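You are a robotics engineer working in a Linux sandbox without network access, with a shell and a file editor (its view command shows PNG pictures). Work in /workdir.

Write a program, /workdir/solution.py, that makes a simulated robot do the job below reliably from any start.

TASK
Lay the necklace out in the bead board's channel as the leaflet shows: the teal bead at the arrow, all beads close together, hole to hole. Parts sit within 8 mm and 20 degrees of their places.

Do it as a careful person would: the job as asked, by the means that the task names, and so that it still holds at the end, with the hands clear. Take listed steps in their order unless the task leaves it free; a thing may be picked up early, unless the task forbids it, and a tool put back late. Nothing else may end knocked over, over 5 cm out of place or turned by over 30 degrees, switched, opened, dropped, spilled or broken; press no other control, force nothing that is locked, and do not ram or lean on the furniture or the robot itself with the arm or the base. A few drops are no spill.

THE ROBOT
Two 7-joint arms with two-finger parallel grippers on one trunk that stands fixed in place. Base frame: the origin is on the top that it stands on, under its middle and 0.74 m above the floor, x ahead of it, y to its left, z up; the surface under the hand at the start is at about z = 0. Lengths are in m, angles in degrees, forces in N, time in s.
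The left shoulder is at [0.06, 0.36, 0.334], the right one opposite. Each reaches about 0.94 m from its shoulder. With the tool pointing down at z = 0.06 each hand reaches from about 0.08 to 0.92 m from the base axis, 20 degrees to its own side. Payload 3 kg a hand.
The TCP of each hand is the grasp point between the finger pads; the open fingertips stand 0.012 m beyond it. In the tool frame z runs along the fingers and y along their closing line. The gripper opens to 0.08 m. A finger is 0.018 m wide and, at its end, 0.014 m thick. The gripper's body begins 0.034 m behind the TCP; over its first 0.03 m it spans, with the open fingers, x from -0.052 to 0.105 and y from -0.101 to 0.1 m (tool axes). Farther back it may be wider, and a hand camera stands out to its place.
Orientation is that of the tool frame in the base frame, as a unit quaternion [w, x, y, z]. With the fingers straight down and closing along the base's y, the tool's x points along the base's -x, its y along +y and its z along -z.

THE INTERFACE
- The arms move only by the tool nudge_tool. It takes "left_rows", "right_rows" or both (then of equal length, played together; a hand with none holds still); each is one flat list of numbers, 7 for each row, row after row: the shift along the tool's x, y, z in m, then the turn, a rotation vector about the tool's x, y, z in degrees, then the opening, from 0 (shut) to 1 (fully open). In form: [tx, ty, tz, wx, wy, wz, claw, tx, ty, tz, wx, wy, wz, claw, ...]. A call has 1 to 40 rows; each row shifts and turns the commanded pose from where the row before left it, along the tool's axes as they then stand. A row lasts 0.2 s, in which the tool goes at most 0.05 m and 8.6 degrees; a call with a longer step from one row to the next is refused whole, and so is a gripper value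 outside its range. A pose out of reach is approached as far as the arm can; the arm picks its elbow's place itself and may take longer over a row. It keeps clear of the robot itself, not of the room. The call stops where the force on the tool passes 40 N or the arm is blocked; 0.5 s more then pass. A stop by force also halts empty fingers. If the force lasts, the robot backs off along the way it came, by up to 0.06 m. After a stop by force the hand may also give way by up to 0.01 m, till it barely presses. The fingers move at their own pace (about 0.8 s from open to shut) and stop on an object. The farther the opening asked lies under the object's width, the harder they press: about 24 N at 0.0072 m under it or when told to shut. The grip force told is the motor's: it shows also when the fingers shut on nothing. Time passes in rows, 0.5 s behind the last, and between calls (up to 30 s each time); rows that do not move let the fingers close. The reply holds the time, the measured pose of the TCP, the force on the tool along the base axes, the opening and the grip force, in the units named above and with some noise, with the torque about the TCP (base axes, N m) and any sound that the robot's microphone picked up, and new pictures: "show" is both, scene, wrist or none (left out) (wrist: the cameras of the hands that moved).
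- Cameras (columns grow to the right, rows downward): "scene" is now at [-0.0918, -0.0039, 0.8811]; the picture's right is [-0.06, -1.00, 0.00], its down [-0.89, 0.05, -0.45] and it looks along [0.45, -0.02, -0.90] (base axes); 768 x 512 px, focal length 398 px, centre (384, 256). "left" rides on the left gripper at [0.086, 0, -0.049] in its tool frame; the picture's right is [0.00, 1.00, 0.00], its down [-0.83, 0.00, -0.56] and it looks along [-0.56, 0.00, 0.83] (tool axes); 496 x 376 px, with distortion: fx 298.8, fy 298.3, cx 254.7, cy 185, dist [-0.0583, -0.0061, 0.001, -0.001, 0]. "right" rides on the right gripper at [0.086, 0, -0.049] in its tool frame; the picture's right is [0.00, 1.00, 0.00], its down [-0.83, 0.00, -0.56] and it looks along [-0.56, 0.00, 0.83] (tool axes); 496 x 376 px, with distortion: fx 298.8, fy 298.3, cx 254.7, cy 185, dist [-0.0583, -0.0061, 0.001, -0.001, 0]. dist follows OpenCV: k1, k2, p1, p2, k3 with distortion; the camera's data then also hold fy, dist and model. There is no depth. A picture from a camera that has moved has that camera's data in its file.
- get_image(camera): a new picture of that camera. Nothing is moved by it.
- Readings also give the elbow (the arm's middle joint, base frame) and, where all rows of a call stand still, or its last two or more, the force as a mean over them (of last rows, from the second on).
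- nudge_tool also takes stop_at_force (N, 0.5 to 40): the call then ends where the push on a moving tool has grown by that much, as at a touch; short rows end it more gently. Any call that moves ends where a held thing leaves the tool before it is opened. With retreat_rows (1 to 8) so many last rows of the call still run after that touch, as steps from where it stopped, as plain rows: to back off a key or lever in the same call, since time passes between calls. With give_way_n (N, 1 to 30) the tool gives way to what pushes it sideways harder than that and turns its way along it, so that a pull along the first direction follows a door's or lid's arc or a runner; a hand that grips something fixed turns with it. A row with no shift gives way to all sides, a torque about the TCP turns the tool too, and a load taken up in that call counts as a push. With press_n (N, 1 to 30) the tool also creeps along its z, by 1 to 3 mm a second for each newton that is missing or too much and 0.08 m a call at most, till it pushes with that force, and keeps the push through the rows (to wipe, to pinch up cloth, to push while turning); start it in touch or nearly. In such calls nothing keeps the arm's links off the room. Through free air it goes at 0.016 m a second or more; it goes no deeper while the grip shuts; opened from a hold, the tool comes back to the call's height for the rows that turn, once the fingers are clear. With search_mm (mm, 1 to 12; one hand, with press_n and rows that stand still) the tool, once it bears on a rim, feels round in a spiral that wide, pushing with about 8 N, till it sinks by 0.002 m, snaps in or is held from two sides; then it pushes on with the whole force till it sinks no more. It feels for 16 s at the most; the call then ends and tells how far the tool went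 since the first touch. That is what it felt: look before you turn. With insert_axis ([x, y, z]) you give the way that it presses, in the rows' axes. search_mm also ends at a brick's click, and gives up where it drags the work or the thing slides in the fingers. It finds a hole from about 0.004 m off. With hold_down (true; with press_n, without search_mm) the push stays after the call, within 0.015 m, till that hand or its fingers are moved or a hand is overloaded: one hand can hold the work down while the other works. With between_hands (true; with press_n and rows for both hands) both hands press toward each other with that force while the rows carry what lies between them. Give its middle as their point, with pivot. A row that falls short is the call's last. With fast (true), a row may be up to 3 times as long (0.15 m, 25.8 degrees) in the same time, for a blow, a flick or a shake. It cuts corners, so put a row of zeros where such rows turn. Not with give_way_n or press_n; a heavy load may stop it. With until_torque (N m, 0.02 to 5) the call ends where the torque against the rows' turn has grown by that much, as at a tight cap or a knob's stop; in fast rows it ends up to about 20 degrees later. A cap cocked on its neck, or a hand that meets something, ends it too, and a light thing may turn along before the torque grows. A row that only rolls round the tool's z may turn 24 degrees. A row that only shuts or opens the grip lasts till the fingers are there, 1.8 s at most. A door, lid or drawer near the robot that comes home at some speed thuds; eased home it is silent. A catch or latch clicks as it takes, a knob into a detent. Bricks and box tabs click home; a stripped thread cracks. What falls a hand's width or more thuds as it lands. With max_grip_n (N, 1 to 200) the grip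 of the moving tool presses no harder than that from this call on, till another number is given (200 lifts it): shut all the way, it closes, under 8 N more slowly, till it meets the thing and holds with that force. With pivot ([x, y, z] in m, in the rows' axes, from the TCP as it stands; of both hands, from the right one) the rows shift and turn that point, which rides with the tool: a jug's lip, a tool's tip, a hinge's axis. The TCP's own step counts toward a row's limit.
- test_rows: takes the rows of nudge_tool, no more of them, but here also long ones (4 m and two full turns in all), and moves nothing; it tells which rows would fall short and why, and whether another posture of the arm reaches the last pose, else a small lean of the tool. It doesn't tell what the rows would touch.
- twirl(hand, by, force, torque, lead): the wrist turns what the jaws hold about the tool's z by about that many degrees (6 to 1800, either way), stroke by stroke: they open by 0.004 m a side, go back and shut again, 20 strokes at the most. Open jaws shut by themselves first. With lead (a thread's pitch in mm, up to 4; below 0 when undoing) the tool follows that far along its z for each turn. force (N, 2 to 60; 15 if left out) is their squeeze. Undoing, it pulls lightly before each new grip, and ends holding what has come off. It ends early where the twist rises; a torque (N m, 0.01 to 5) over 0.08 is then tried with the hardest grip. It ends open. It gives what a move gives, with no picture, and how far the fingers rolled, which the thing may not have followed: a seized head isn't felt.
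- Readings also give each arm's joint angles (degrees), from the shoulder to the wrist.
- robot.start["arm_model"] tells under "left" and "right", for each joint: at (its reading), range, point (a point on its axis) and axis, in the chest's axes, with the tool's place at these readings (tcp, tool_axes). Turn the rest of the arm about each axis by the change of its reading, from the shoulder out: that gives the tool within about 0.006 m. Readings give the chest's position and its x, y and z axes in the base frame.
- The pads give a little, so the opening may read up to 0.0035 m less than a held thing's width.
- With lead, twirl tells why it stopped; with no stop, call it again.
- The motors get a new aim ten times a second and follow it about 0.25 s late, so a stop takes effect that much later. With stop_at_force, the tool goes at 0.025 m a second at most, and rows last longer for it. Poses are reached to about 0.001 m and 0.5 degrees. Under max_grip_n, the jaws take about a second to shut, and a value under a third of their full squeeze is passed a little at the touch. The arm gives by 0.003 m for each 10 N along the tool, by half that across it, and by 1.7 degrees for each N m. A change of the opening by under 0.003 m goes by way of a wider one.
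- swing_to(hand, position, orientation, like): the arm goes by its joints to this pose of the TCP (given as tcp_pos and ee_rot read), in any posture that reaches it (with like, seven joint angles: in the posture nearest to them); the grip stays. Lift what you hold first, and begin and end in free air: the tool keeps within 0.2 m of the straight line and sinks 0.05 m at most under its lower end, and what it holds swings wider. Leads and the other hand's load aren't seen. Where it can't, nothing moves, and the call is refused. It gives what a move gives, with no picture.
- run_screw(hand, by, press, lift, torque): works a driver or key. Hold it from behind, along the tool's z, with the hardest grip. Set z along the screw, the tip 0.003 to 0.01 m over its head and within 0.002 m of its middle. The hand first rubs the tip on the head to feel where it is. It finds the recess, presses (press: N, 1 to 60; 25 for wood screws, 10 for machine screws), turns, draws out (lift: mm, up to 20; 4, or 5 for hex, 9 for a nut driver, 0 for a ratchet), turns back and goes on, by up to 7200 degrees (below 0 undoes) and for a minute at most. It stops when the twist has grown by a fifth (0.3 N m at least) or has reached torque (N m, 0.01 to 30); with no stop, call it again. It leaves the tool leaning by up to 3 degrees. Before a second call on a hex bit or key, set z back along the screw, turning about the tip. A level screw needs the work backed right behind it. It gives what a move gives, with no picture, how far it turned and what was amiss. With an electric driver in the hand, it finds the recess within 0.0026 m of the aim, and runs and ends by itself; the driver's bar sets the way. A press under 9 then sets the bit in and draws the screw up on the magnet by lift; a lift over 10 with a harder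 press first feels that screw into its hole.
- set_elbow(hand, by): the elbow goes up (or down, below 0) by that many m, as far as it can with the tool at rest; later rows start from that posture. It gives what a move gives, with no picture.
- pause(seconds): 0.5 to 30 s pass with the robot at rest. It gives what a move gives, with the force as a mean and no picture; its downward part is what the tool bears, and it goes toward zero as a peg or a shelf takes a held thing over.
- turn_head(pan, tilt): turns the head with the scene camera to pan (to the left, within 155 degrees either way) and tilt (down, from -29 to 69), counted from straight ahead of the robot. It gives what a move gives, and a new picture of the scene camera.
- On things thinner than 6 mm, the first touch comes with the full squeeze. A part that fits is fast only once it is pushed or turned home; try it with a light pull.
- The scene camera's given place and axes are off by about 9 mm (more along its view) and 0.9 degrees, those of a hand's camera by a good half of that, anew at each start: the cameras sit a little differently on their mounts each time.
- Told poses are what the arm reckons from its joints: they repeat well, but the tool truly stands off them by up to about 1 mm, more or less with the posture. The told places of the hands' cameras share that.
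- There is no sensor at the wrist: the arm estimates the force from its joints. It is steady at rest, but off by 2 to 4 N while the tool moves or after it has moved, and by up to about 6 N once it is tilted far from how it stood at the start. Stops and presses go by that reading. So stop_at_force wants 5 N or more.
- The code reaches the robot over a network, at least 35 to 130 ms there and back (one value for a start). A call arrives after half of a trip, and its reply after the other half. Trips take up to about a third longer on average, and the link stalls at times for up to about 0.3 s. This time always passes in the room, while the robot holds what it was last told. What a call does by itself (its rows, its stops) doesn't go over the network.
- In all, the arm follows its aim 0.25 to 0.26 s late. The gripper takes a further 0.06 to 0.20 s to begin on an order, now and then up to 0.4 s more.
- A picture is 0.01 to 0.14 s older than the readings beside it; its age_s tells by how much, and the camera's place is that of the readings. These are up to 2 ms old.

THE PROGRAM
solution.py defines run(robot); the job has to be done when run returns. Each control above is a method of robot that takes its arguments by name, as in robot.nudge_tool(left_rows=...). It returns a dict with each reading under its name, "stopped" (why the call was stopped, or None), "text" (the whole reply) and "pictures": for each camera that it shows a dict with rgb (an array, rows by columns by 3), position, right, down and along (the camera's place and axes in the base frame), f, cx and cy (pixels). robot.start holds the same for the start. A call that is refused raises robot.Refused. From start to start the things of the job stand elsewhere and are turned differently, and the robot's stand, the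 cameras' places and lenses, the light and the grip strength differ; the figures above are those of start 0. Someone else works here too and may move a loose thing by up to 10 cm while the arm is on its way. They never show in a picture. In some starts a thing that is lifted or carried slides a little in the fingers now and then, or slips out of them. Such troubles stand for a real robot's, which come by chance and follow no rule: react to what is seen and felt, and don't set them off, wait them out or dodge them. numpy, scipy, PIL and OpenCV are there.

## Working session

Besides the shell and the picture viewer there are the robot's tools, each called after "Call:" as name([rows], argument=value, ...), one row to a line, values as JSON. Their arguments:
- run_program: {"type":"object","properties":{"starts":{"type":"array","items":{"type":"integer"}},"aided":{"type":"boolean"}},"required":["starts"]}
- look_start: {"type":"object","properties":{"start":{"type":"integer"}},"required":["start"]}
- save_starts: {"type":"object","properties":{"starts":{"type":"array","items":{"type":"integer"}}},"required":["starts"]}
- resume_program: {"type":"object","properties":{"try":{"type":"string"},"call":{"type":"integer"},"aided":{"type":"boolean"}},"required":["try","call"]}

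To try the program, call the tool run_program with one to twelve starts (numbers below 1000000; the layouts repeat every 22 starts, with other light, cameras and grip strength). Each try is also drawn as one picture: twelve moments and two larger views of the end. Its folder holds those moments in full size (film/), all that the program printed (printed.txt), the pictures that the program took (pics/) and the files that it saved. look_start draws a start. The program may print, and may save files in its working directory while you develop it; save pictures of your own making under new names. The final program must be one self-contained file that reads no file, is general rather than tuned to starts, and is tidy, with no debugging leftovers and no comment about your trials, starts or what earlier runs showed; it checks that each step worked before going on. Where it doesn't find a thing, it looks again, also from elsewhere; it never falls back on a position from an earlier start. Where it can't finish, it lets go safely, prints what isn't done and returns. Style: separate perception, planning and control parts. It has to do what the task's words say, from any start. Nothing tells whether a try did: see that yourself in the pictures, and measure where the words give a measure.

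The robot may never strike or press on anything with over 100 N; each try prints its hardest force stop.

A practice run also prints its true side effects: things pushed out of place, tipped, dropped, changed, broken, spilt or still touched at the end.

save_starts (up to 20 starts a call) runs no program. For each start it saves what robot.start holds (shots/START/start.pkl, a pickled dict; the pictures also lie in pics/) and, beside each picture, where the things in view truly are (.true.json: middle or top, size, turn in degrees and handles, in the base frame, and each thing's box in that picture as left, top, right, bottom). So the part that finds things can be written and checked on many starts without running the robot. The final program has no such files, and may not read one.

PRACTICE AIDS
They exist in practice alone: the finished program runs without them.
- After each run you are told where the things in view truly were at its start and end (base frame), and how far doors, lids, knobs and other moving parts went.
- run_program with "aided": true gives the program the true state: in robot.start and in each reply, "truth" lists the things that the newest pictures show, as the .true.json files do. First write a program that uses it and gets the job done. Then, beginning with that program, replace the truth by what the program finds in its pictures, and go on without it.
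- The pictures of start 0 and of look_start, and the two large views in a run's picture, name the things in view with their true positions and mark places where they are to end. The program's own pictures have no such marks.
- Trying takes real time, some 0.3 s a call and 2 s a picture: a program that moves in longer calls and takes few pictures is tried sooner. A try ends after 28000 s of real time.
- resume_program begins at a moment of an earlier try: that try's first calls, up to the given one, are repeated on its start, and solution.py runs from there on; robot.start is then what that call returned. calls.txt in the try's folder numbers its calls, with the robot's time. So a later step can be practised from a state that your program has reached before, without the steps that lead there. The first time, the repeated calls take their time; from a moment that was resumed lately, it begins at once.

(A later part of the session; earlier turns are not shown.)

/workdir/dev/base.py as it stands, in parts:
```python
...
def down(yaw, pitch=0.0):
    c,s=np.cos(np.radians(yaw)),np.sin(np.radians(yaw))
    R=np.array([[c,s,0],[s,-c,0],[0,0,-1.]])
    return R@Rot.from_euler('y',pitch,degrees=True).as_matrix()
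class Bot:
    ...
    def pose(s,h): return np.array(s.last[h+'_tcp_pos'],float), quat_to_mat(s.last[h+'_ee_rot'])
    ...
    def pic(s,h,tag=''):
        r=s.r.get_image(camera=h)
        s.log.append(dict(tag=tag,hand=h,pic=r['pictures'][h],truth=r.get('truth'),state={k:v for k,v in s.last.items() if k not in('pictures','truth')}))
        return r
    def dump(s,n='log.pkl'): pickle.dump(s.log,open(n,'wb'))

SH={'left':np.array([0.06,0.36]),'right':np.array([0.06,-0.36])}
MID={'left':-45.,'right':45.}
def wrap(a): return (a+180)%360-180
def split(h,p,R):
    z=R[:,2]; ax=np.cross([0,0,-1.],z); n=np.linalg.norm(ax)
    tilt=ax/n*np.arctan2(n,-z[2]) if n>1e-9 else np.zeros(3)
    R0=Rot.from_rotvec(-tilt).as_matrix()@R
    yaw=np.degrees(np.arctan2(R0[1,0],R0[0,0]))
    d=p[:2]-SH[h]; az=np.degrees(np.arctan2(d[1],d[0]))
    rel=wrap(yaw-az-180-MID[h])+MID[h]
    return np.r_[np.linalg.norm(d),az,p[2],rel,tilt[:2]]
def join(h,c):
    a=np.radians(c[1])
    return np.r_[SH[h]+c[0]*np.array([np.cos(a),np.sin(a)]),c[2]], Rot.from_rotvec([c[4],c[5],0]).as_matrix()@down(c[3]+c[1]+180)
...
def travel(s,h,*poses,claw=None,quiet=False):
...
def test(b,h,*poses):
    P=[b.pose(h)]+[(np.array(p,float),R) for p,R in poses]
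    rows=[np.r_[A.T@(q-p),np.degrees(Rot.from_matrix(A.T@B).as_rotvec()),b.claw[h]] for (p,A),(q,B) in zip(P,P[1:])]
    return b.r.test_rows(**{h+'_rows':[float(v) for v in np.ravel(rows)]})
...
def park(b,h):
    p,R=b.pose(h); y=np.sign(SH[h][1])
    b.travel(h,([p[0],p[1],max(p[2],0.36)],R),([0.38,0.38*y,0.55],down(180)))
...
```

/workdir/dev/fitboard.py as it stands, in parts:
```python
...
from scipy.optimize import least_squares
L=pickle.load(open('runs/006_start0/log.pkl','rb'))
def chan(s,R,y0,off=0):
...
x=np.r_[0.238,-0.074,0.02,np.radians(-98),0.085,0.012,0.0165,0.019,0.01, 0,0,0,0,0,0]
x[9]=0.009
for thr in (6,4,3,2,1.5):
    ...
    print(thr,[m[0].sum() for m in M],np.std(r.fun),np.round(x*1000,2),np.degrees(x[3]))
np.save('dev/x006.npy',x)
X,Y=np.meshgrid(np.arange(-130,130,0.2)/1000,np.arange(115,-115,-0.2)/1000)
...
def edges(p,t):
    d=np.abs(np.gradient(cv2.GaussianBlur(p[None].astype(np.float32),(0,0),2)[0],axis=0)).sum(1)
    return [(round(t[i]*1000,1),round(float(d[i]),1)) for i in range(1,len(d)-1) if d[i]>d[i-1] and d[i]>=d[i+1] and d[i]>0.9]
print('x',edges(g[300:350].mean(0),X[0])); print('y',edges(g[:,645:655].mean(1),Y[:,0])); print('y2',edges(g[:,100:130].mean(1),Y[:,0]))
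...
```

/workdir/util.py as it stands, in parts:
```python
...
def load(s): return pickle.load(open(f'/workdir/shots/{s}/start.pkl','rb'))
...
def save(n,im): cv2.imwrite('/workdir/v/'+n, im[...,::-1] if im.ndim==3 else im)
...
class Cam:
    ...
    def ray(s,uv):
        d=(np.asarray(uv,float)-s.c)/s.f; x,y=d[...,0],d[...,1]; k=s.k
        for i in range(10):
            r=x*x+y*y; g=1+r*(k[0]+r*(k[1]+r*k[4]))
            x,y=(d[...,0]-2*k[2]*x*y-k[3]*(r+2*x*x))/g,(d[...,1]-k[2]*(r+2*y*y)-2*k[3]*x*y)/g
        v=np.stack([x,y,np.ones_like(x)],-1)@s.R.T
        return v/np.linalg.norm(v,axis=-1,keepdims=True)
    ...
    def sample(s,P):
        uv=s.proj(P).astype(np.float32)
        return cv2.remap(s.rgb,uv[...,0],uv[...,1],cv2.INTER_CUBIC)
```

```bash
cd /workdir; sed -i 's/^x\[9\]=0.009/x[9]=-0.008/; s/\[(round(t\[i\]\*1000,1),round(float(d\[i\]),1))/[(round(float(t[i])*1000,1),round(float(d[i]),1))/; s/d\[i\]>0.9/d[i]>1.0/' dev/fitboard.py; python3 dev/fitboard.py | cut -c1-600
```

```text
(np.float64(27.85882741118478), 2, 0)
(np.float64(25.4257306833321), 0, -1)
(np.float64(27.075448804634885), 0, -1)
(np.float64(24.002666933030643), 0, -3)
(np.float64(27.162524343077084), 3, 0)
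(np.float64(32.68597001905599), 0, -3)
6 [np.int64(42), np.int64(41), np.int64(42), np.int64(41), np.int64(42), np.int64(41)] 0.2602894002377002 [ 2.39110e+02 -7.37200e+01  2.02600e+01 -1.71442e+03  8.50700e+01
  1.20000e+01  1.69200e+01  1.98900e+01  1.00000e+01 -9.16000e+00
  2.40000e-01 -2.25000e+00 -3.94000e+00  0.00000e+00  8.30000e+00] -98.22894616615727
4 [np.int64(42), np.int64(42), np.int64(42), np.int64(42), np.int64(42), np.int64(41)] 0.2645750948971297 [ 2.39100e+02 -7.37200e+01  2.02000e+01 -1.71403e+03  8.50700e+01
  1.20000e+01  1.69100e+01  1.98900e+01  1.00000e+01 -9.17000e+00
  3.00000e-01 -2.22000e+00 -3.70000e+00  5.00000e-02  7.93000e+00] -98.2067343256821
3 [np.int64(42), np.int64(42), np.int64(42), np.int64(42), np.int64(42), np.int64(41)] 0.26457509505290555 [ 2.39100e+02 -7.37200e+01  2.02000e+01 -1.71403e+03  8.50700e+01
  1.20000e+01  1.69100e+01  1.98900e+01  1.00000e+01 -9.17000e+00
  3.00000e-01 -2.22000e+00 -3.70000e+00  5.00000e-02  7.93000e+00] -98.20673435007009
2 [np.int64(42), np.int64(42), np.int64(42), np.int64(42), np.int64(42), np.int64(41)] 0.26457509505290555 [ 2.39100e+02 -7.37200e+01  2.02000e+01 -1.71403e+03  8.50700e+01
  1.20000e+01  1.69100e+01  1.98900e+01  1.00000e+01 -9.17000e+00
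  3.00000e-01 -2.22000e+00 -3.70000e+00  5.00000e-02  7.93000e+00] -98.20673435007009
1.5 [np.int64(42), np.int64(42), np.int64(42), np.int64(42), np.int64(42), np.int64(41)] 0.26457509505290555 [ 2.39100e+02 -7.37200e+01  2.02000e+01 -1.71403e+03  8.50700e+01
  1.20000e+01  1.69100e+01  1.98900e+01  1.00000e+01 -9.17000e+00
  3.00000e-01 -2.22000e+00 -3.70000e+00  5.00000e-02  7.93000e+00] -98.20673435007009
x [(-127.8, 1.0), (-125.6, 1.2), (-122.4, 4.2), (-120.4, 2.0), (-117.6, 1.3), (-112.4, 7.8), (-93.8, 1.1), (-91.8, 2.0), (-89.8, 1.9), (-87.6, 2.2), (-84.8, 2.0), (-77.2, 6.1), (-70.6, 2.0), (-65.8, 2.5), (-63.6, 1.2), (-44.6, 1.0), (-4.6, 1.2), (17.2, 1.2), (36.6, 1.3), (66.0, 1.9), (71.0, 1.9), (72.8, 1.1), (79.4, 2.7), (81.0, 2.5), (84.0, 5.9), (87.4, 1.8), (90.2, 1.8), (93.2, 5.7), (112.0, 5.7), (112.8, 6.8), (121.8, 13.3), (128.4, 1.8)]
y [(114.0, 1.9), (112.0, 5.2), (111.2, 5.9), (109.6, 1.8), (108.8, 6.5), (107.0, 4.7), (105.6, 1.7), (102.4, 2.5), (100.8, 3.3), (97.8, 5.5), (97.0, 5.6), (93.4, 2.2), (91.4, 1.7), (90.0, 1.5), (80.6, 1.2), (79.6, 1.3), (77.8, 2.2), (75.4, 1.0), (71.4, 1.1), (68.6, 2.1), (67.0, 1.5), (65.6, 1.3), (59.6, 1.6), (58.4, 1.2), (51.8, 1.4), (50.2, 2.9), (46.0, 1.8), (43.6, 1.6), (42.4, 2.5), (40.8, 1.2), (38.6, 2.3), (36.8, 1.6), (34.8, 1.2), (33.4, 1.8), (30.8, 1.6), (28.6, 1.7), (26.2, 1.3), (22.4, 2.6), (20.6, 1.8), (14.0, 1.1), (13.0, 2.5), (11.8, 2.3), (7.2, 1.1), (2.6, 1.0), (-1.6, 1.2), (-3.6
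y2 [(113.4, 1.7), (110.4, 1.3), (106.0, 3.7), (104.2, 2.1), (97.4, 7.3), (90.6, 1.4), (87.8, 1.3), (83.4, 1.2), (77.2, 1.1), (68.6, 1.3), (63.2, 1.1), (60.8, 1.6), (43.8, 1.3), (38.4, 1.4), (35.4, 1.2), (34.0, 1.0), (8.4, 1.0), (5.0, 1.6), (-0.8, 1.3), (-2.0, 1.1), (-3.2, 1.1), (-5.0, 1.0), (-7.4, 1.0), (-10.4, 1.2), (-28.6, 1.4), (-46.0, 1.3), (-47.4, 1.5), (-52.0, 1.8), (-66.2, 1.1), (-67.6, 1.8), (-71.0, 1.1), (-94.8, 1.1), (-98.4, 7.0), (-108.4, 4.2), (-111.8, 1.9)]
```

View /workdir/v/a.png

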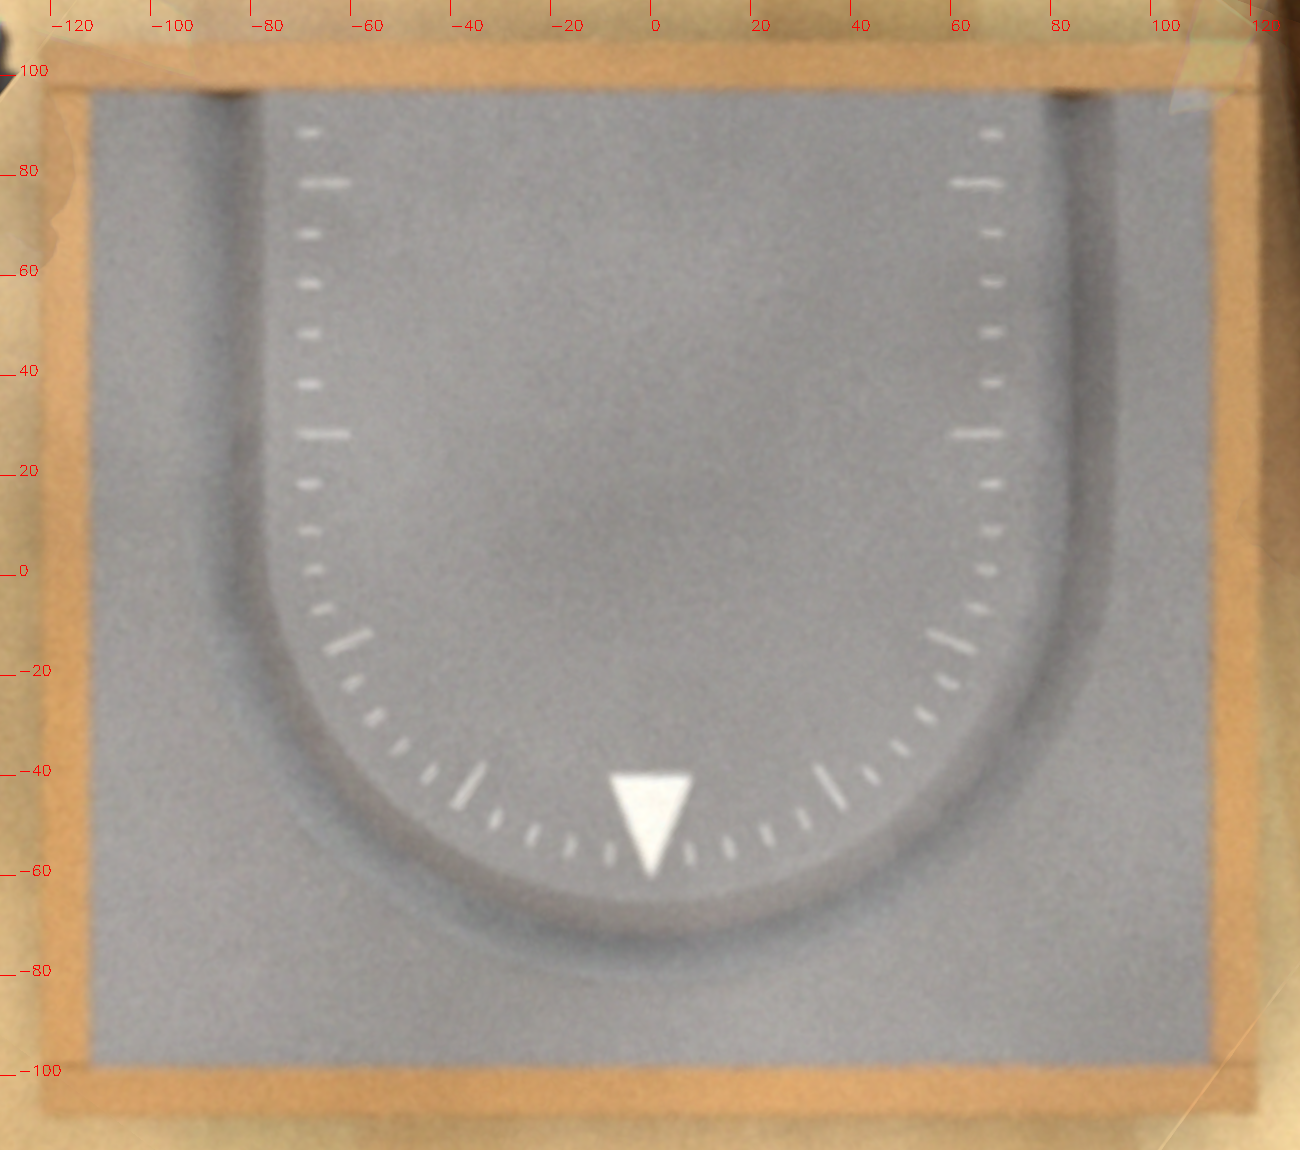

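```bash
cd /workdir; cat > dev/fitleaf.py <<'E'
import sys; sys.path.insert(0,'/workdir')
from util import *
from scipy.optimize import least_squares, minimize
L=pickle.load(open('runs/006_start0/log.pkl','rb'))
x=np.load('dev/x006.npy')
def chan(s,R=85,y0=12.5,off=0):
    s=np.asarray(s,float); a=np.clip(s/R,-np.pi/2,np.pi/2); e=np.abs(s)-np.abs(a)*R
    return np.stack([(R-off)*np.sin(a),y0-(R-off)*np.cos(a)+e],-1)
c9=Cam(L[9]['pic'],x[9:])
outer=np.array([[1098,68],[97,101],[104,1001],[1147,990]])/5+[150-0.4,160-0.4]
B=np.array([[-122,-107.5],[122,-107.5],[122,107.5],[-122,107.5]])
def norm(c,uv):
    r=c.ray(uv)@c.R; return r[:,:2]/r[:,2:]
H=cv2.getPerspectiveTransform(B.astype(np.float32),norm(c9,outer).astype(np.float32))
X,Y=np.meshgrid(np.arange(-130,130,0.25),np.arange(115,-115,-0.25))
def warp(c,H):
    q=np.stack([X,Y,np.ones_like(X)],-1)@H.T; q/=q[...,2:]
    return c.sample(q@c.R.T+c.o)
im=warp(c9,H)
def edges(p,t):
    d=np.abs(np.gradient(cv2.GaussianBlur(p[None].astype(np.float32),(0,0),2)[0],axis=0)).sum(1)
    return [(round(float(t[i]),1),round(float(d[i]),1)) for i in range(1,len(d)-1) if d[i]>d[i-1] and d[i]>=d[i+1] and d[i]>2.5]
g=im.astype(float)
print(edges(g[750:800].mean(0),X[0])); print(edges(g[:,100:130].mean(1),Y[:,0]))
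S=np.arange(-225,225,0.25); C=chan(S)
prof=np.mean([cv2.remap(g.astype(np.float32),((chan(S,off=o)[:,0]+130)*4).astype(np.float32)[None],((115-chan(S,off=o)[:,1])*4).astype(np.float32)[None],cv2.INTER_LINEAR)[0] for o in (-2,0,2)],0)
v=cv2.GaussianBlur(prof.max(1)[None],(0,0),2)[0]
print([float(S[i]) for i in range(20,len(S)-20) if v[i]==v[i-20:i+21].min()])
Ls=[32,17,24,19,23,19,21,18,18,18]
gap=1.75; s=[0]
for a,b in zip(Ls,Ls[1:]): s.append(s[-1]+a/2+b/2+gap)
print(s)
lab=cv2.GaussianBlur(g.astype(np.float32),(0,0),2)
for i,si in enumerate(s):
    o=[]
    for sg in (-1,1):
        p=chan(sg*si); d=np.hypot(X-p[0],Y-p[1]); col=lab[d<3].mean(0); bg=np.array([66,60,55.]); 
        dist=np.linalg.norm(lab-col,axis=2); m=(dist<0.45*np.linalg.norm(col-bg))&(d<Ls[i]*0.65)
        q=np.array([X[m].mean(),Y[m].mean()]); k=np.linalg.norm(C-q,axis=1).argmin(); o.append((float(S[k]),q.round(1).tolist()))
        cv2.circle(im,(int((p[0]+130)*4),int((115-p[1])*4)),3,(255,255,0),-1)
    print(i,si,o,(o[1][0]-o[0][0])/2)
for k in range(-21,22):
    p=chan(k*10,off=17); cv2.circle(im,(int((p[0]+130)*4),int((115-p[1])*4)),1,(0,255,0),-1)
save('a.png',np.clip(im*1.8,0,255).astype(np.uint8))
E
python3 dev/fitleaf.py
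```

```text
[(-122.2, 24.0), (-119.5, 3.6), (-113.0, 6.8), (-110.5, 5.0), (-20.5, 3.4), (-16.8, 3.0), (-13.8, 3.6), (15.2, 4.4), (17.5, 2.9), (111.0, 4.9), (113.8, 6.0), (122.8, 19.6)]
[(108.2, 21.5), (98.5, 5.8), (96.0, 4.2), (-96.5, 5.3), (-98.8, 5.9), (-105.2, 2.9), (-108.2, 22.3)]
[-217.0, -209.75, -180.0, -152.25, -130.25, -107.0, -94.75, -83.75, -61.0, -35.5, -16.0, 7.0, 17.5, 37.0, 48.75, 62.25, 84.25, 107.75, 130.25, 141.75, 152.25, 175.25, 186.75, 212.5]
[0, 26.25, 48.5, 71.75, 94.5, 117.25, 139.0, 160.25, 180.0, 199.75]
0 0 [(1.25, [1.2, -73.0]), (1.25, [1.2, -73.0])] 0.0
1 26.25 [(-25.75, [-25.2, -68.6]), (27.5, [27.2, -68.9])] 26.625
2 48.5 [(-48.25, [-45.5, -58.9]), (49.75, [47.7, -59.3])] 49.0
3 71.75 [(-72.0, [-63.3, -43.5]), (73.0, [65.3, -43.7])] 72.5
4 94.5 [(-95.25, [-75.7, -24.1]), (95.75, [78.1, -24.6])] 95.5
5 117.25 [(-118.5, [-82.6, -2.2]), (118.75, [85.1, -2.5])] 118.625
6 139.0 [(-140.75, [-83.8, 19.6]), (140.75, [85.9, 19.7])] 140.75
7 160.25 [(-161.25, [-83.6, 40.2]), (161.25, [85.3, 40.3])] 161.25
8 180.0 [(-180.75, [-85.6, 59.6]), (180.0, [84.6, 59.0])] 180.375
9 199.75 [(-199.25, [-84.0, 78.3]), (198.5, [85.9, 77.5])] 198.875
```

View /workdir/v/a.png

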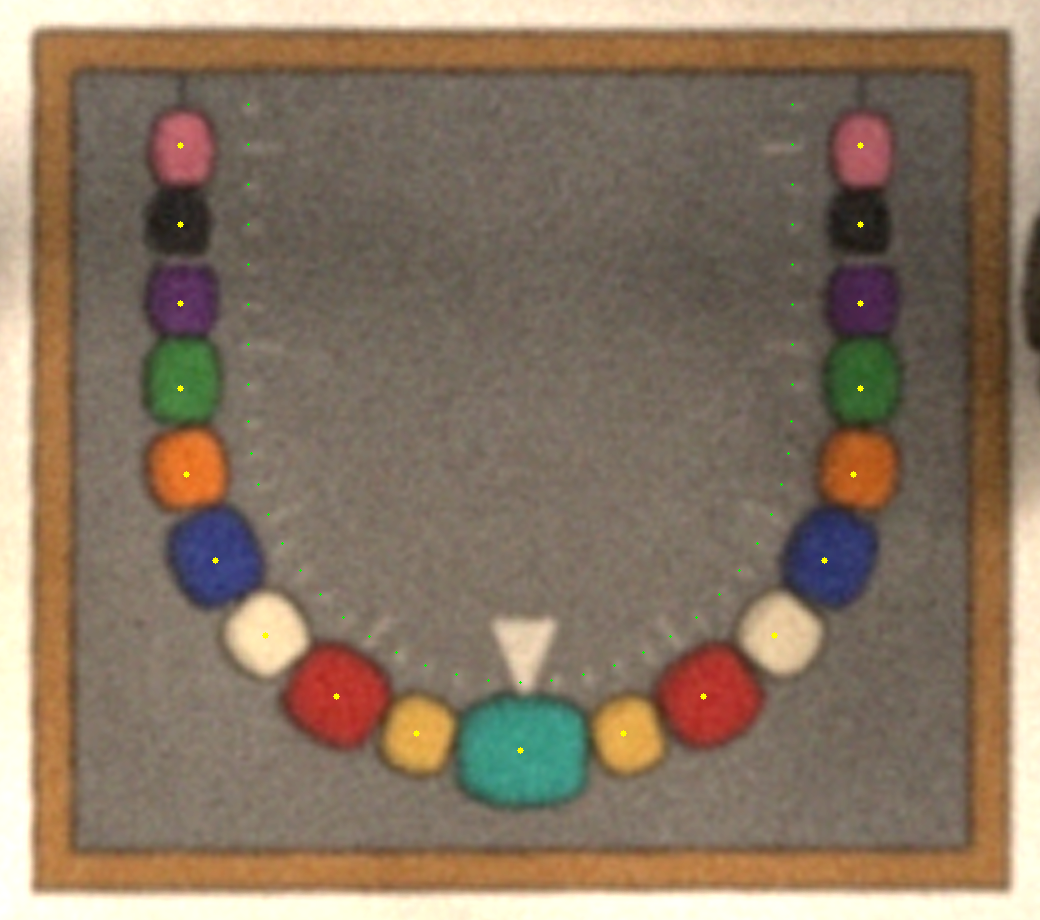

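```bash
cd /workdir; cat > dev/t3.py <<'E'
CAM=np.array([0.086,0,-0.049])
def azim(h,p): d=np.array(p[:2])-SH[h]; return np.degrees(np.arctan2(d[1],d[0]))
def run(robot):
    b=Bot(robot); rng=np.random.default_rng(int(robot.start['left_tcp_pos'][0]*1e4))
    T={}
    def note(r):
        for x in r.get('truth') or []: T[(x['name'],round(x['centre'][0],3),round(x['centre'][1],3))]=x
    b.park('left'); b.park('right')
    note(b.pic('scene','scene'))
    board=[x for x in T.values() if x['name']=='bead board'][0]; c=np.array(board['centre'])+[0,0,0.01]
    def aim(h,target,dist,rel,pitch):
        R=down(azim(h,target)+180+rel,pitch)
        return np.array(target)-R@(CAM+dist*np.array([-0.56,0,0.83])+[0.0,0,0]),R
    for h,sg in (('left',1),('right',-1)):
        R=down(180,34)
        for cam in ([0.26,0.37*sg,0.35],[0.42,0.33*sg,0.39]):
            b.travel(h,(np.array(cam)-R@CAM,R)); note(b.pic(h,'survey'))
        for dist,rel,pitch in ((0.33,0,34),(0.25,70*sg,20),(0.25,-60*sg,20),(0.18,-140*sg,0)):
            b.travel(h,aim(h,c+[0,0,0],dist,rel,pitch)); note(b.pic(h,'calib'))
        b.travel(h,aim(h,[0.2,0.15*sg,0],0.33,-60*sg,25)); note(b.pic(h,'survey'))
        b.park(h)
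    beads=[x for x in T.values() if 'bead' in x['name'] and 'board' not in x['name']]
    for h in ('left','right'):
        mine=[]
        for x in beads:
            p=np.array(x['centre']); r={k:np.linalg.norm(p[:2]-SH[k]) for k in SH}
            best=min(r,key=lambda k:abs(r[k]-0.48))
            if best==h and 0.28<r[h]<0.76 and min(r.values())>0.17: mine.append(x)
        mine.sort(key=lambda x:azim(h,x['centre']))
        b.travel(h,([0.36,SH[h][1]*0.5,0.3],down(azim(h,[0.36,SH[h][1]*0.5])+180)))
        for x in mine:
            p=np.array(x['centre']); az=azim(h,p)
            rel1=[wrap(x['yaw']+k-az-180-MID[h]) for k in (0,180)]; rel1=min(rel1,key=abs)+MID[h]+rng.normal()*8
            rel0=rel1+rng.uniform(25,100)*(1 if rel1<MID[h] else -1)
            for rel in (rel0,rel1):
                R=down(az+180+rel); q=p-R@[0.02,0,0.048]; q[2]=max(q[2],0.062)
                ext=max((q+R@[a,bb,0])[0] for a in (-0.05,0.11) for bb in (-0.1,0.1))
                if ext>0.48 and abs(q[1])<0.36: continue
                p0,R0=b.pose(h)
                mid=join(h,(split(h,p0,R0)+split(h,q,R))/2)
                if 'every row' not in b.test(h,mid,(q,R))['text']: continue
                if np.linalg.norm(p0-q)>0.06: b.travel(h,(np.r_[p0[:2],max(0.12,p0[2])],R0),(np.r_[q[:2],0.12],R),(q,R),quiet=True)
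                else: b.travel(h,(q,R),quiet=True)
                b.pic(h,('close',x))
        b.park(h)
    b.log.append(list(T.values()))
    b.dump()
E
cat dev/base.py dev/t3.py > solution.py
```

```text
(no output)
```

Call:
run_program(starts=[2,5,13,14], aided=true)

```text
start 2: the program ran to its end; ended at 78 s after 60 calls; force stops 0; side effects: none; picture: runs/007_start2/film.png
truly, at the start (base frame, m): bead board middle [0.307, -0.021, 0.01], turned -90.0 degrees; large teal barrel bead middle [0.064, 0.155, 0.014], turned -101.0 degrees; gold melon bead middle [0.32, 0.217, 0.019], turned -90.0 degrees; gold melon bead middle [0.318, 0.122, 0.01], turned -170.0 degrees; red barrel bead middle [0.143, 0.235, 0.012], turned -77.0 degrees; red barrel bead middle [0.243, -0.409, 0.012], turned 107.0 degrees; white melon bead middle [0.416, -0.175, 0.011], turned -81.0 degrees; white melon bead middle [0.319, -0.285, 0.021], turned -167.0 degrees; blue barrel bead middle [0.438, -0.372, 0.011], turned 79.0 degrees; blue barrel bead middle [0.32, 0.273, 0.021], turned -90.0 degrees; orange faceted bead middle [0.37, 0.144, 0.02], turned 160.0 degrees; orange faceted bead middle [0.316, 0.374, 0.01], turned -1.0 degrees; green barrel bead middle [0.45, 0.295, 0.01], turned -78.0 degrees; green barrel bead middle [0.087, -0.211, 0.01], turned -32.0 degrees; purple faceted bead middle [0.289, -0.425, 0.009], turned -131.0 degrees; purple faceted bead middle [0.211, 0.284, 0.009], turned 132.0 degrees
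truly, at the end (base frame, m): bead board middle [0.307, -0.021, 0.01], turned -90.0 degrees; large teal barrel bead middle [0.064, 0.155, 0.014], turned -101.0 degrees; gold melon bead middle [0.32, 0.217, 0.019], turned -90.0 degrees; gold melon bead middle [0.318, 0.122, 0.01], turned -170.0 degrees; red barrel bead middle [0.143, 0.235, 0.012], turned -77.0 degrees; red barrel bead middle [0.243, -0.409, 0.012], turned 107.0 degrees; white melon bead middle [0.416, -0.175, 0.011], turned -81.0 degrees; white melon bead middle [0.319, -0.285, 0.021], turned -167.0 degrees; blue barrel bead middle [0.32, 0.273, 0.021], turned -90.0 degrees; orange faceted bead middle [0.37, 0.144, 0.02], turned 160.0 degrees; orange faceted bead middle [0.316, 0.374, 0.01], turned -1.0 degrees; green barrel bead middle [0.45, 0.295, 0.01], turned -78.0 degrees; green barrel bead middle [0.087, -0.211, 0.01], turned -32.0 degrees; purple faceted bead middle [0.289, -0.425, 0.009], turned -131.0 degrees; purple faceted bead middle [0.211, 0.284, 0.009], turned 132.0 degrees; black barrel bead middle [0.32, -0.201, 0.018], turned -90.0 degrees
  0.55 -3.58  0.    0.  ] t 3.1 err 0.5 0.1  [4.1, -40.0, -4.8, 123.0, -3.0, 96.9, 0.1] 
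right [ 0.32 -3.58  0.55  3.58  0.    0.  ] t 5.5 err 1.2 0.3  [0.6, -40.2, -2.6, 123.3, -1.7, 96.6, -1.6] 
left [ 0.24  2.35  0.26 -2.35  0.    0.59] t 7.7 err 0.4 0.1  [3.6, -26.3, -5.1, 154.3, -2.5, 86.0, 0.7] 
left [ 0.41 -4.25  0.3   4.25  0.    0.59] t 9.4 err 1.0 0.1  [6.2, -1.1, -2.8, 122.3, 1.7, 92.7, 3.0] 
left [  0.5  -57.04   0.26   0.     0.5    0.32] t 12.2 err 0.5 0.4  [35.4, 18.1, 24.1, 104.8, -5.6, 92.7, 4.9] 
left [  0.46 -56.63   0.19  69.59  -0.08   0.34] t 14.6 err 0.7 0.6  [31.4, 2.4, 19.8, 138.5, 22.9, 50.6, 48.2] 
left [  0.46 -57.42   0.19 -59.62   0.31  -0.16] t 18.7 err 1.1 0.6  [36.1, 3.7, 26.5, 136.5, -22.4, 54.2, -39.5] 
left [ 4.7000e-01 -5.5870e+01  1.2000e-01 -1.4117e+02  0.0000e+00  0.0000e+00] t 21.3 err 1.2 0.3  [27.0, 10.3, 27.3, 144.0, -10.8, 27.1, -133.3] 
left [  0.26 -57.38   0.25 -58.93   0.39  -0.19] t 24.1 err 0.7 0.4  [35.6, -45.4, 37.0, 166.3, 5.2, 67.4, -58.4] 
left [ 0.32  3.58  0.55 -3.58  0.    0.  ] t 28.6 err 1.7 0.2  [-14.5, -39.9, 6.7, 122.8, 4.5, 97.0, -8.8] 
right [ 0.24 -2.35  0.26  2.35  0.    0.59] t 30.6 err 0.4 0.3  [0.6, -26.2, -2.1, 154.3, -1.6, 86.0, -0.3] 
right [ 0.41  4.25  0.3  -4.25  0.    0.59] t 32.0 err 0.4 0.2  [3.0, -1.0, 0.2, 122.3, 2.0, 92.7, 2.6] 
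right [ 0.46 53.92  0.26 -0.   -0.48  0.35] t 34.6 err 0.6 0.6  [29.8, 12.3, 25.7, 112.8, -4.3, 90.2, 4.0] 
right [  0.42  53.48   0.19 -69.56   0.1    0.34] t 37.1 err 0.5 0.6  [26.1, -3.4, 21.7, 145.0, 26.0, 50.0, 45.3] 
right [ 0.42 54.33  0.19 59.59 -0.32 -0.14] t 41.1 err 0.7 0.4  [32.7, -1.9, 27.1, 142.8, -19.4, 52.7, -40.8] 
right [4.3000e-01 5.2660e+01 1.2000e-01 1.4127e+02 0.0000e+00 0.0000e+00] t 43.7 err 0.8 0.2  [26.7, 5.1, 25.0, 150.9, -4.9, 24.4, -137.8] 
right [ 0.26 57.38  0.25 58.93 -0.39 -0.19] t 46.4 err 1.4 0.8  [34.6, -45.8, 38.1, 166.1, 6.0, 67.6, -58.7] 
right [ 0.32 -3.58  0.55  3.58  0.    0.  ] t 50.6 err 3.8 0.5  [-16.1, -39.5, 8.0, 122.2, 5.0, 97.5, -9.3] 
left [  0.35 -30.96   0.3    0.     0.     0.  ] t 52.7 err 0.9 0.3  [3.3, -37.3, 26.9, 155.3, 18.2, 60.4, -14.9] 
left [ 0.32  3.58  0.55 -3.58  0.    0.  ] t 58.6 err 0.9 0.1  [-18.2, -40.7, 8.8, 123.1, 5.8, 97.2, -10.7] 
right [ 0.35 30.96  0.3   0.    0.    0.  ] t 60.8 err 0.9 0.5  [3.2, -37.3, 26.9, 155.3, 18.3, 60.4, -14.8] 
right [ 0.32 -3.58  0.55  3.58  0.    0.  ] t 78.1 err 710.7 90.2  [48.9, 30.8, 25.9, 78.8, -13.4, 73.5, -14.6] head pan, tilt: [-6.6, 67.1]

start 5: the program ran to its end; ended at 96 s after 70 calls; force stops 0; side effects: none; picture: runs/007_start5/film.png
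truly, at the start (base frame, m): bead board middle [0.294, 0.028, 0.01], turned -89.0 degrees; large teal barrel bead middle [0.217, 0.259, 0.024], turned -105.0 degrees; gold melon bead middle [0.276, 0.287, 0.019], turned -105.0 degrees; gold melon bead middle [0.251, 0.191, 0.009], turned -101.0 degrees; red barrel bead middle [0.235, 0.327, 0.022], turned -105.0 degrees; red barrel bead middle [0.335, -0.4, 0.012], turned -87.0 degrees; white melon bead middle [0.431, -0.136, 0.011], turned -65.0 degrees; white melon bead middle [0.32, -0.207, 0.02], turned -90.0 degrees; blue barrel bead middle [0.473, -0.226, 0.011], turned 123.0 degrees; blue barrel bead middle [0.29, 0.342, 0.021], turned -105.0 degrees; orange faceted bead middle [0.464, 0.159, 0.01], turned -73.0 degrees; orange faceted bead middle [0.3, 0.381, 0.02], turned 148.0 degrees; green barrel bead middle [0.484, 0.376, 0.01], turned -22.0 degrees; green barrel bead middle [0.232, -0.228, 0.009], turned -59.0 degrees; purple faceted bead middle [0.32, -0.319, 0.018], turned -90.0 degrees; purple faceted bead middle [0.252, 0.395, 0.018], turned -105.0 degrees
truly, at the end (base frame, m): bead board middle [0.294, 0.028, 0.01], turned -89.0 degrees; large teal barrel bead middle [0.217, 0.259, 0.024], turned -105.0 degrees; gold melon bead middle [0.276, 0.287, 0.019], turned -105.0 degrees; gold melon bead middle [0.251, 0.191, 0.009], turned -101.0 degrees; red barrel bead middle [0.235, 0.327, 0.022], turned -105.0 degrees; red barrel bead middle [0.335, -0.4, 0.012], turned -87.0 degrees; white melon bead middle [0.431, -0.136, 0.011], turned -65.0 degrees; white melon bead middle [0.32, -0.207, 0.02], turned -90.0 degrees; blue barrel bead middle [0.473, -0.226, 0.011], turned 123.0 degrees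; blue barrel bead middle [0.29, 0.342, 0.021], turned -105.0 degrees; orange faceted bead middle [0.464, 0.159, 0.01], turned -73.0 degrees; orange faceted bead middle [0.3, 0.381, 0.02], turned 148.0 degrees; green barrel bead middle [0.484, 0.376, 0.01], turned -22.0 degrees; green barrel bead middle [0.232, -0.228, 0.009], turned -59.0 degrees; purple faceted bead middle [0.32, -0.319, 0.018], turned -90.0 degrees; purple faceted bead middle [0.252, 0.395, 0.018], turned -105.0 degrees
left [ 0.32  3.58  0.55 -3.58  0.    0.  ] t 2.2 err 0.3 0.4  [2.0, -40.1, -3.5, 123.2, -2.2, 96.5, -0.9] 
right [ 0.32 -3.58  0.55  3.58  0.    0.  ] t 4.7 err 1.0 0.3  [-6.1, -40.0, 1.4, 123.2, 1.1, 96.7, -5.0] 
left [ 0.24  2.35  0.26 -2.35  0.    0.59] t 6.8 err 0.9 0.4  [1.8, -26.3, -3.5, 154.4, -1.8, 86.2, -0.2] 
left [ 0.41 -4.25  0.3   4.25  0.    0.59] t 8.2 err 1.0 0.3  [4.4, -0.9, -0.9, 122.3, 1.7, 92.7, 3.1] 
left [  0.45 -54.82   0.26   0.     0.49   0.34] t 10.7 err 1.3 0.4  [30.8, 9.3, 25.2, 116.3, -3.2, 89.1, 2.9] 
left [  0.41 -54.36   0.19  69.54  -0.09   0.34] t 13.1 err 1.0 0.5  [27.3, -5.6, 21.4, 147.4, 26.5, 49.9, 44.7] 
left [  0.41 -55.24   0.19 -59.58   0.32  -0.15] t 17.2 err 0.4 0.3  [34.4, -4.2, 26.4, 145.5, -18.4, 51.7, -41.5] 
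left [ 4.2000e-01 -5.3520e+01  1.2000e-01 -1.4131e+02  0.0000e+00  0.0000e+00] t 19.8 err 0.5 0.3  [31.1, 3.4, 21.9, 153.0, -2.5, 23.9, -139.7] 
left [  0.26 -57.38   0.25 -58.93   0.39  -0.19] t 22.5 err 0.7 0.6  [35.9, -45.1, 36.5, 166.2, 4.7, 67.5, -57.8] 
left [ 0.32  3.58  0.55 -3.58  0.    0.  ] t 26.7 err 3.4 0.2  [-13.2, -39.6, 6.0, 122.7, 3.9, 96.8, -8.1] 
right [ 0.24 -2.35  0.26  2.35  0.    0.59] t 28.6 err 0.0 0.2  [-5.2, -26.3, 3.5, 154.4, 0.3, 86.0, -2.8] 
right [ 0.41  4.25  0.3  -4.25  0.    0.59] t 30.0 err 0.8 0.2  [-3.2, -1.1, 6.3, 122.4, 2.0, 92.6, 2.9] 
right [ 0.5  58.91  0.26  0.   -0.51  0.31] t 32.9 err 1.6 0.4  [29.5, 19.6, 32.9, 104.8, -7.9, 92.9, 7.2] 
right [  0.45  58.5    0.19 -69.59   0.07   0.34] t 35.3 err 0.7 0.2  [24.7, 2.1, 28.4, 138.9, 22.5, 50.5, 48.3] 
right [ 0.45 59.28  0.19 59.62 -0.31 -0.17] t 39.1 err 0.5 0.5  [30.1, 3.9, 34.3, 136.5, -22.8, 54.6, -39.2] 
right [4.6000e-01 5.7730e+01 1.2000e-01 1.4117e+02 0.0000e+00 0.0000e+00] t 41.7 err 0.6 0.3  [14.1, 12.1, 41.3, 143.9, -16.6, 28.0, -129.3] 
right [ 0.26 57.38  0.25 58.93 -0.39 -0.19] t 44.5 err 1.8 0.6  [26.9, -51.1, 47.0, 165.9, 14.0, 69.1, -65.8] 
right [ 0.32 -3.58  0.55  3.58  0.    0.  ] t 48.8 err 3.2 0.5  [-28.0, -41.0, 15.0, 122.1, 9.5, 98.3, -15.2] 
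left [  0.35 -30.96   0.3    0.     0.     0.  ] t 50.9 err 1.7 0.2  [5.9, -36.8, 24.6, 155.6, 16.6, 59.9, -13.6] 
left [ 0.32  3.58  0.55 -3.58  0.    0.  ] t 71.3 err 1.7 0.4  [-5.1, -40.1, 0.7, 123.4, 0.8, 96.5, -4.5] 
right [ 0.35 30.96  0.3   0.    0.    0.  ] t 73.4 err 1.9 0.3  [-7.6, -41.8, 37.1, 154.7, 26.6, 63.2, -21.6] 
right [ 0.32 -3.58  0.55  3.58  0.    0.  ] t 95.5 err 2.0 0.6  [-118.2, 56.0, 146.8, 120.8, -28.2, 108.0, 32.7]

start 13: the program ran to its end; ended at 107 s after 80 calls; force stops 1, the hardest at 40 N; side effects: none; picture: runs/007_start13/film.png
truly, at the start (base frame, m): bead board middle [0.274, 0.069, 0.01], turned 90.0 degrees; large teal barrel bead middle [0.242, 0.32, 0.024], turned -93.0 degrees; gold melon bead middle [0.294, 0.359, 0.019], turned -93.0 degrees; gold melon bead middle [0.31, 0.26, 0.01], turned -43.0 degrees; red barrel bead middle [0.246, 0.39, 0.022], turned -93.0 degrees; red barrel bead middle [0.077, -0.205, 0.012], turned 22.0 degrees; white melon bead middle [0.369, -0.128, 0.021], turned 46.0 degrees; white melon bead middle [0.32, -0.228, 0.021], turned -36.0 degrees; blue barrel bead middle [0.418, -0.268, 0.011], turned 34.0 degrees; blue barrel bead middle [0.298, 0.415, 0.021], turned -93.0 degrees; orange faceted bead middle [0.457, 0.197, 0.01], turned 136.0 degrees; orange faceted bead middle [0.301, 0.471, 0.019], turned -93.0 degrees; green barrel bead middle [0.512, 0.419, 0.01], turned -142.0 degrees; green barrel bead middle [0.197, -0.16, 0.01], turned -100.0 degrees; purple faceted bead middle [0.32, -0.269, 0.018], turned -90.0 degrees; black barrel bead middle [0.32, -0.101, 0.018], turned -90.0 degrees
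truly, at the end (base frame, m): bead board middle [0.274, 0.069, 0.01], turned 90.0 degrees; large teal barrel bead middle [0.242, 0.32, 0.024], turned -93.0 degrees; gold melon bead middle [0.294, 0.359, 0.019], turned -93.0 degrees; gold melon bead middle [0.31, 0.26, 0.01], turned -43.0 degrees; red barrel bead middle [0.246, 0.39, 0.022], turned -93.0 degrees; red barrel bead middle [0.077, -0.205, 0.012], turned 22.0 degrees; white melon bead middle [0.369, -0.128, 0.021], turned 46.0 degrees; white melon bead middle [0.32, -0.228, 0.021], turned -36.0 degrees; blue barrel bead middle [0.418, -0.268, 0.011], turned 34.0 degrees; blue barrel bead middle [0.298, 0.415, 0.021], turned -93.0 degrees; orange faceted bead middle [0.457, 0.197, 0.01], turned 136.0 degrees; orange faceted bead middle [0.301, 0.471, 0.019], turned -93.0 degrees; green barrel bead middle [0.512, 0.419, 0.01], turned -142.0 degrees; green barrel bead middle [0.197, -0.16, 0.01], turned -100.0 degrees; purple faceted bead middle [0.32, -0.269, 0.018], turned -90.0 degrees; purple faceted bead middle [0.251, 0.46, 0.018], turned -93.0 degrees
58  0.55 -3.58  0.    0.  ] t 2.0 err 0.6 0.2  [-4.7, -39.9, 0.6, 123.0, 0.4, 96.7, -4.2] 
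right [ 0.32 -3.58  0.55  3.58  0.    0.  ] t 4.8 err 0.6 0.3  [8.3, -40.5, -7.3, 123.2, -4.6, 96.8, 2.2] 
left [ 0.24  2.35  0.26 -2.35  0.    0.59] t 6.8 err 0.7 0.1  [-4.0, -26.4, 2.4, 154.5, -0.1, 86.0, -2.2] 
left [ 0.41 -4.25  0.3   4.25  0.    0.59] t 8.3 err 0.6 0.0  [-1.8, -1.1, 5.1, 122.3, 1.9, 92.7, 2.8] 
left [  0.41 -53.67   0.26   0.     0.48   0.35] t 10.7 err 1.1 0.2  [23.8, 1.9, 30.2, 125.4, -0.8, 87.1, 1.0] 
left [  0.36 -53.15   0.19  69.48  -0.1    0.33] t 13.2 err 0.9 0.1  [20.8, -13.5, 26.5, 154.7, 30.9, 51.5, 40.0] 
left [  0.36 -54.14   0.19 -59.53   0.32  -0.14] t 17.0 err 1.2 0.3  [31.3, -12.4, 29.5, 153.8, -13.1, 49.6, -44.7] 
left [ 3.7000e-01 -5.2210e+01  1.2000e-01 -1.4146e+02  0.0000e+00  0.0000e+00] t 19.9 err 0.8 0.2  [39.1, -3.0, 13.4, 161.3, 1.9, 21.5, -142.9] 
left [  0.26 -57.38   0.25 -58.93   0.39  -0.19] t 22.5 err 1.4 0.4  [36.0, -45.0, 36.6, 166.0, 4.6, 67.9, -57.8] 
left [ 0.32  3.58  0.55 -3.58  0.    0.  ] t 26.8 err 2.5 0.3  [-13.9, -39.7, 6.4, 122.8, 4.3, 96.9, -8.7] 
right [ 0.24 -2.35  0.26  2.35  0.    0.59] t 28.8 err 0.2 0.3  [8.4, -26.6, -9.9, 154.2, -3.9, 86.3, 2.4] 
right [ 0.41  4.25  0.3  -4.25  0.    0.59] t 30.2 err 1.3 0.3  [11.3, -1.3, -7.9, 122.5, 1.7, 92.5, 2.9] 
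right [ 0.52 63.49  0.26  0.   -0.53  0.26] t 33.5 err 1.1 0.3  [44.0, 22.6, 22.4, 98.1, -6.1, 95.0, 5.5] 
right [ 4.800e-01  6.310e+01  1.900e-01 -6.961e+01  4.000e-02  3.500e-01] t 36.0 err 1.1 0.2  [39.9, 6.1, 18.1, 133.7, 21.0, 51.3, 49.8] 
right [ 0.48 63.85  0.19 59.64 -0.29 -0.19] t 39.8 err 0.5 0.7  [43.1, 8.0, 25.8, 131.1, -23.8, 56.4, -39.2] 
right [4.9000e-01 6.2380e+01 1.2000e-01 1.4111e+02 0.0000e+00 0.0000e+00] t 42.6 err 0.3 0.3  [30.8, 14.1, 29.9, 139.2, -14.5, 29.0, -130.6] 
right [ 0.26 57.38  0.25 58.93 -0.39 -0.19] t 45.5 err 1.6 0.5  [36.6, -44.7, 35.9, 166.2, 4.2, 67.5, -57.3] 
right [ 0.32 -3.58  0.55  3.58  0.    0.  ] t 49.7 err 2.8 0.4  [-12.5, -39.5, 5.7, 122.4, 3.5, 97.1, -7.9] 
left [  0.35 -30.96   0.3    0.     0.     0.  ] t 51.9 err 0.7 0.3  [3.6, -37.3, 26.5, 155.4, 18.2, 60.4, -14.9] 
left [ 0.32  3.58  0.55 -3.58  0.    0.  ] t 87.1 err 1.8 0.5  [28.0, -43.0, -18.3, 122.4, -13.0, 98.9, 12.6] 
right [ 0.35 30.96  0.3   0.    0.    0.  ] t 89.2 err 0.8 0.3  [6.2, -36.8, 24.1, 155.5, 16.4, 59.9, -13.4] 
right [ 0.32 -3.58  0.55  3.58  0.    0.  ] t 107.0 err 3.4 0.2  [-24.9, -41.1, 12.8, 123.0, 8.6, 97.2, -14.0]

start 14: the program ran to its end; ended at 109 s after 85 calls; force stops 0; side effects: none; picture: runs/007_start14/film.png
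truly, at the start (base frame, m): bead board middle [0.268, -0.012, 0.01], turned -93.0 degrees; large teal barrel bead middle [0.208, 0.205, 0.014], turned 33.0 degrees; gold melon bead middle [0.32, 0.217, 0.019], turned -90.0 degrees; gold melon bead middle [0.32, 0.161, 0.019], turned -90.0 degrees; red barrel bead middle [0.14, 0.237, 0.012], turned 154.0 degrees; red barrel bead middle [0.173, -0.348, 0.012], turned -107.0 degrees; white melon bead middle [0.438, -0.178, 0.011], turned -165.0 degrees; white melon bead middle [0.32, -0.312, 0.021], turned -162.0 degrees; blue barrel bead middle [0.331, -0.477, 0.011], turned 163.0 degrees; blue barrel bead middle [0.32, 0.273, 0.021], turned -90.0 degrees; orange faceted bead middle [0.32, 0.329, 0.019], turned -90.0 degrees; green barrel bead middle [0.454, 0.264, 0.01], turned 172.0 degrees; green barrel bead middle [0.162, -0.187, 0.01], turned 161.0 degrees; purple faceted bead middle [0.32, -0.369, 0.018], turned -90.0 degrees; black barrel bead middle [0.27, -0.186, 0.018], turned 90.0 degrees; pink barrel bead middle [0.454, -0.28, 0.008], turned 146.0 degrees
truly, at the end (base frame, m): bead board middle [0.268, -0.012, 0.01], turned -93.0 degrees; large teal barrel bead middle [0.208, 0.205, 0.014], turned 33.0 degrees; gold melon bead middle [0.32, 0.217, 0.019], turned -90.0 degrees; gold melon bead middle [0.32, 0.161, 0.019], turned -90.0 degrees; red barrel bead middle [0.14, 0.237, 0.012], turned 154.0 degrees; red barrel bead middle [0.173, -0.348, 0.012], turned -107.0 degrees; white melon bead middle [0.438, -0.178, 0.011], turned -165.0 degrees; white melon bead middle [0.32, -0.312, 0.021], turned -162.0 degrees; blue barrel bead middle [0.331, -0.477, 0.011], turned 163.0 degrees; blue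 barrel bead middle [0.32, 0.273, 0.021], turned -90.0 degrees; orange faceted bead middle [0.439, 0.132, 0.01], turned -154.0 degrees; orange faceted bead middle [0.32, 0.329, 0.019], turned -90.0 degrees; green barrel bead middle [0.454, 0.264, 0.01], turned 172.0 degrees; green barrel bead middle [0.162, -0.187, 0.01], turned 161.0 degrees; purple faceted bead middle [0.32, -0.369, 0.018], turned -90.0 degrees; black barrel bead middle [0.32, -0.201, 0.018], turned -90.0 degrees
.58  0.55 -3.58  0.    0.  ] t 2.8 err 0.3 0.3  [8.0, -40.3, -7.1, 123.0, -4.5, 96.9, 2.0] 
right [ 0.32 -3.58  0.55  3.58  0.    0.  ] t 5.3 err 0.4 0.2  [2.2, -40.0, -3.6, 123.1, -2.3, 96.8, -0.9] 
left [ 0.24  2.35  0.26 -2.35  0.    0.59] t 7.4 err 0.4 0.2  [8.2, -26.8, -9.7, 154.4, -3.9, 86.0, 2.2] 
left [ 0.41 -4.25  0.3   4.25  0.    0.59] t 9.0 err 1.0 0.1  [11.1, -1.0, -7.7, 122.4, 1.7, 92.4, 2.8] 
left [  0.47 -60.79   0.26   0.     0.52   0.29] t 12.0 err 0.3 0.1  [40.2, 13.1, 21.9, 111.3, -3.5, 90.7, 3.3] 
left [ 4.300e-01 -6.035e+01  1.900e-01  6.956e+01 -6.000e-02  3.400e-01] t 14.4 err 0.9 0.5  [36.6, -2.0, 18.1, 143.6, 24.7, 50.2, 46.2] 
left [  0.43 -61.19   0.19 -59.6    0.3   -0.18] t 18.3 err 0.3 0.4  [42.1, -0.6, 24.5, 141.5, -20.4, 53.2, -40.1] 
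left [ 4.4000e-01 -5.9540e+01  1.2000e-01 -1.4125e+02  0.0000e+00  0.0000e+00] t 20.9 err 0.5 0.2  [34.3, 6.1, 24.2, 149.4, -5.5, 25.1, -137.4] 
left [  0.26 -57.38   0.25 -58.93   0.39  -0.19] t 23.7 err 1.3 0.3  [39.9, -43.1, 32.3, 166.1, 1.2, 67.6, -55.0] 
left [ 0.32  3.58  0.55 -3.58  0.    0.  ] t 27.9 err 1.4 0.3  [-8.9, -39.5, 3.2, 122.8, 2.1, 97.0, -6.0] 
right [ 0.24 -2.35  0.26  2.35  0.    0.59] t 29.9 err 1.2 0.1  [2.0, -26.6, -3.6, 154.6, -1.9, 86.0, -0.1] 
right [ 0.41  4.25  0.3  -4.25  0.    0.59] t 31.3 err 1.3 0.1  [4.5, -0.9, -1.3, 122.3, 1.8, 92.5, 2.6] 
right [ 0.45 59.13  0.26  0.   -0.51  0.3 ] t 33.9 err 1.5 0.4  [33.4, 10.3, 27.1, 115.4, -3.5, 89.8, 3.5] 
right [  0.41  58.67   0.19 -69.54   0.07   0.34] t 36.4 err 0.7 0.6  [29.7, -5.8, 23.2, 147.6, 27.3, 49.9, 43.9] 
right [ 0.41 59.56  0.19 59.58 -0.3  -0.17] t 40.4 err 0.1 0.3  [36.8, -4.3, 28.2, 145.5, -17.9, 51.8, -41.8] 
right [4.2000e-01 5.7830e+01 1.2000e-01 1.4131e+02 0.0000e+00 0.0000e+00] t 43.0 err 0.4 0.3  [33.8, 3.2, 23.5, 153.3, -2.9, 23.6, -139.5] 
right [ 0.26 57.38  0.25 58.93 -0.39 -0.19] t 45.9 err 1.9 0.7  [36.1, -44.9, 36.6, 166.1, 4.6, 67.8, -57.5] 
right [ 0.32 -3.58  0.55  3.58  0.    0.  ] t 50.1 err 3.3 0.4  [-13.2, -39.5, 6.2, 122.4, 3.8, 97.2, -8.0] 
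left [  0.35 -30.96   0.3    0.     0.     0.  ] t 52.3 err 1.3 0.4  [9.3, -35.9, 21.3, 155.7, 14.4, 58.7, -11.6] 
left [ 0.32  3.58  0.55 -3.58  0.    0.  ] t 69.6 err 0.5 0.3  [1.5, -39.9, -3.1, 123.0, -2.0, 96.6, -1.4] 
right [ 0.35 30.96  0.3   0.    0.    0.  ] t 71.8 err 1.3 0.2  [5.7, -36.8, 24.6, 155.4, 16.8, 59.8, -13.7] 
right [ 0.32 -3.58  0.55  3.58  0.    0.  ] t 109.2 err 0.5 0.2  [49.2, -49.9, -28.7, 121.6, -22.3, 103.3, 24.3]
```

```bash
cd /workdir; ls runs
```

```text
002_start1
004_start0
005_start0
006_start0
007_start13
007_start14
007_start2
007_start5
```

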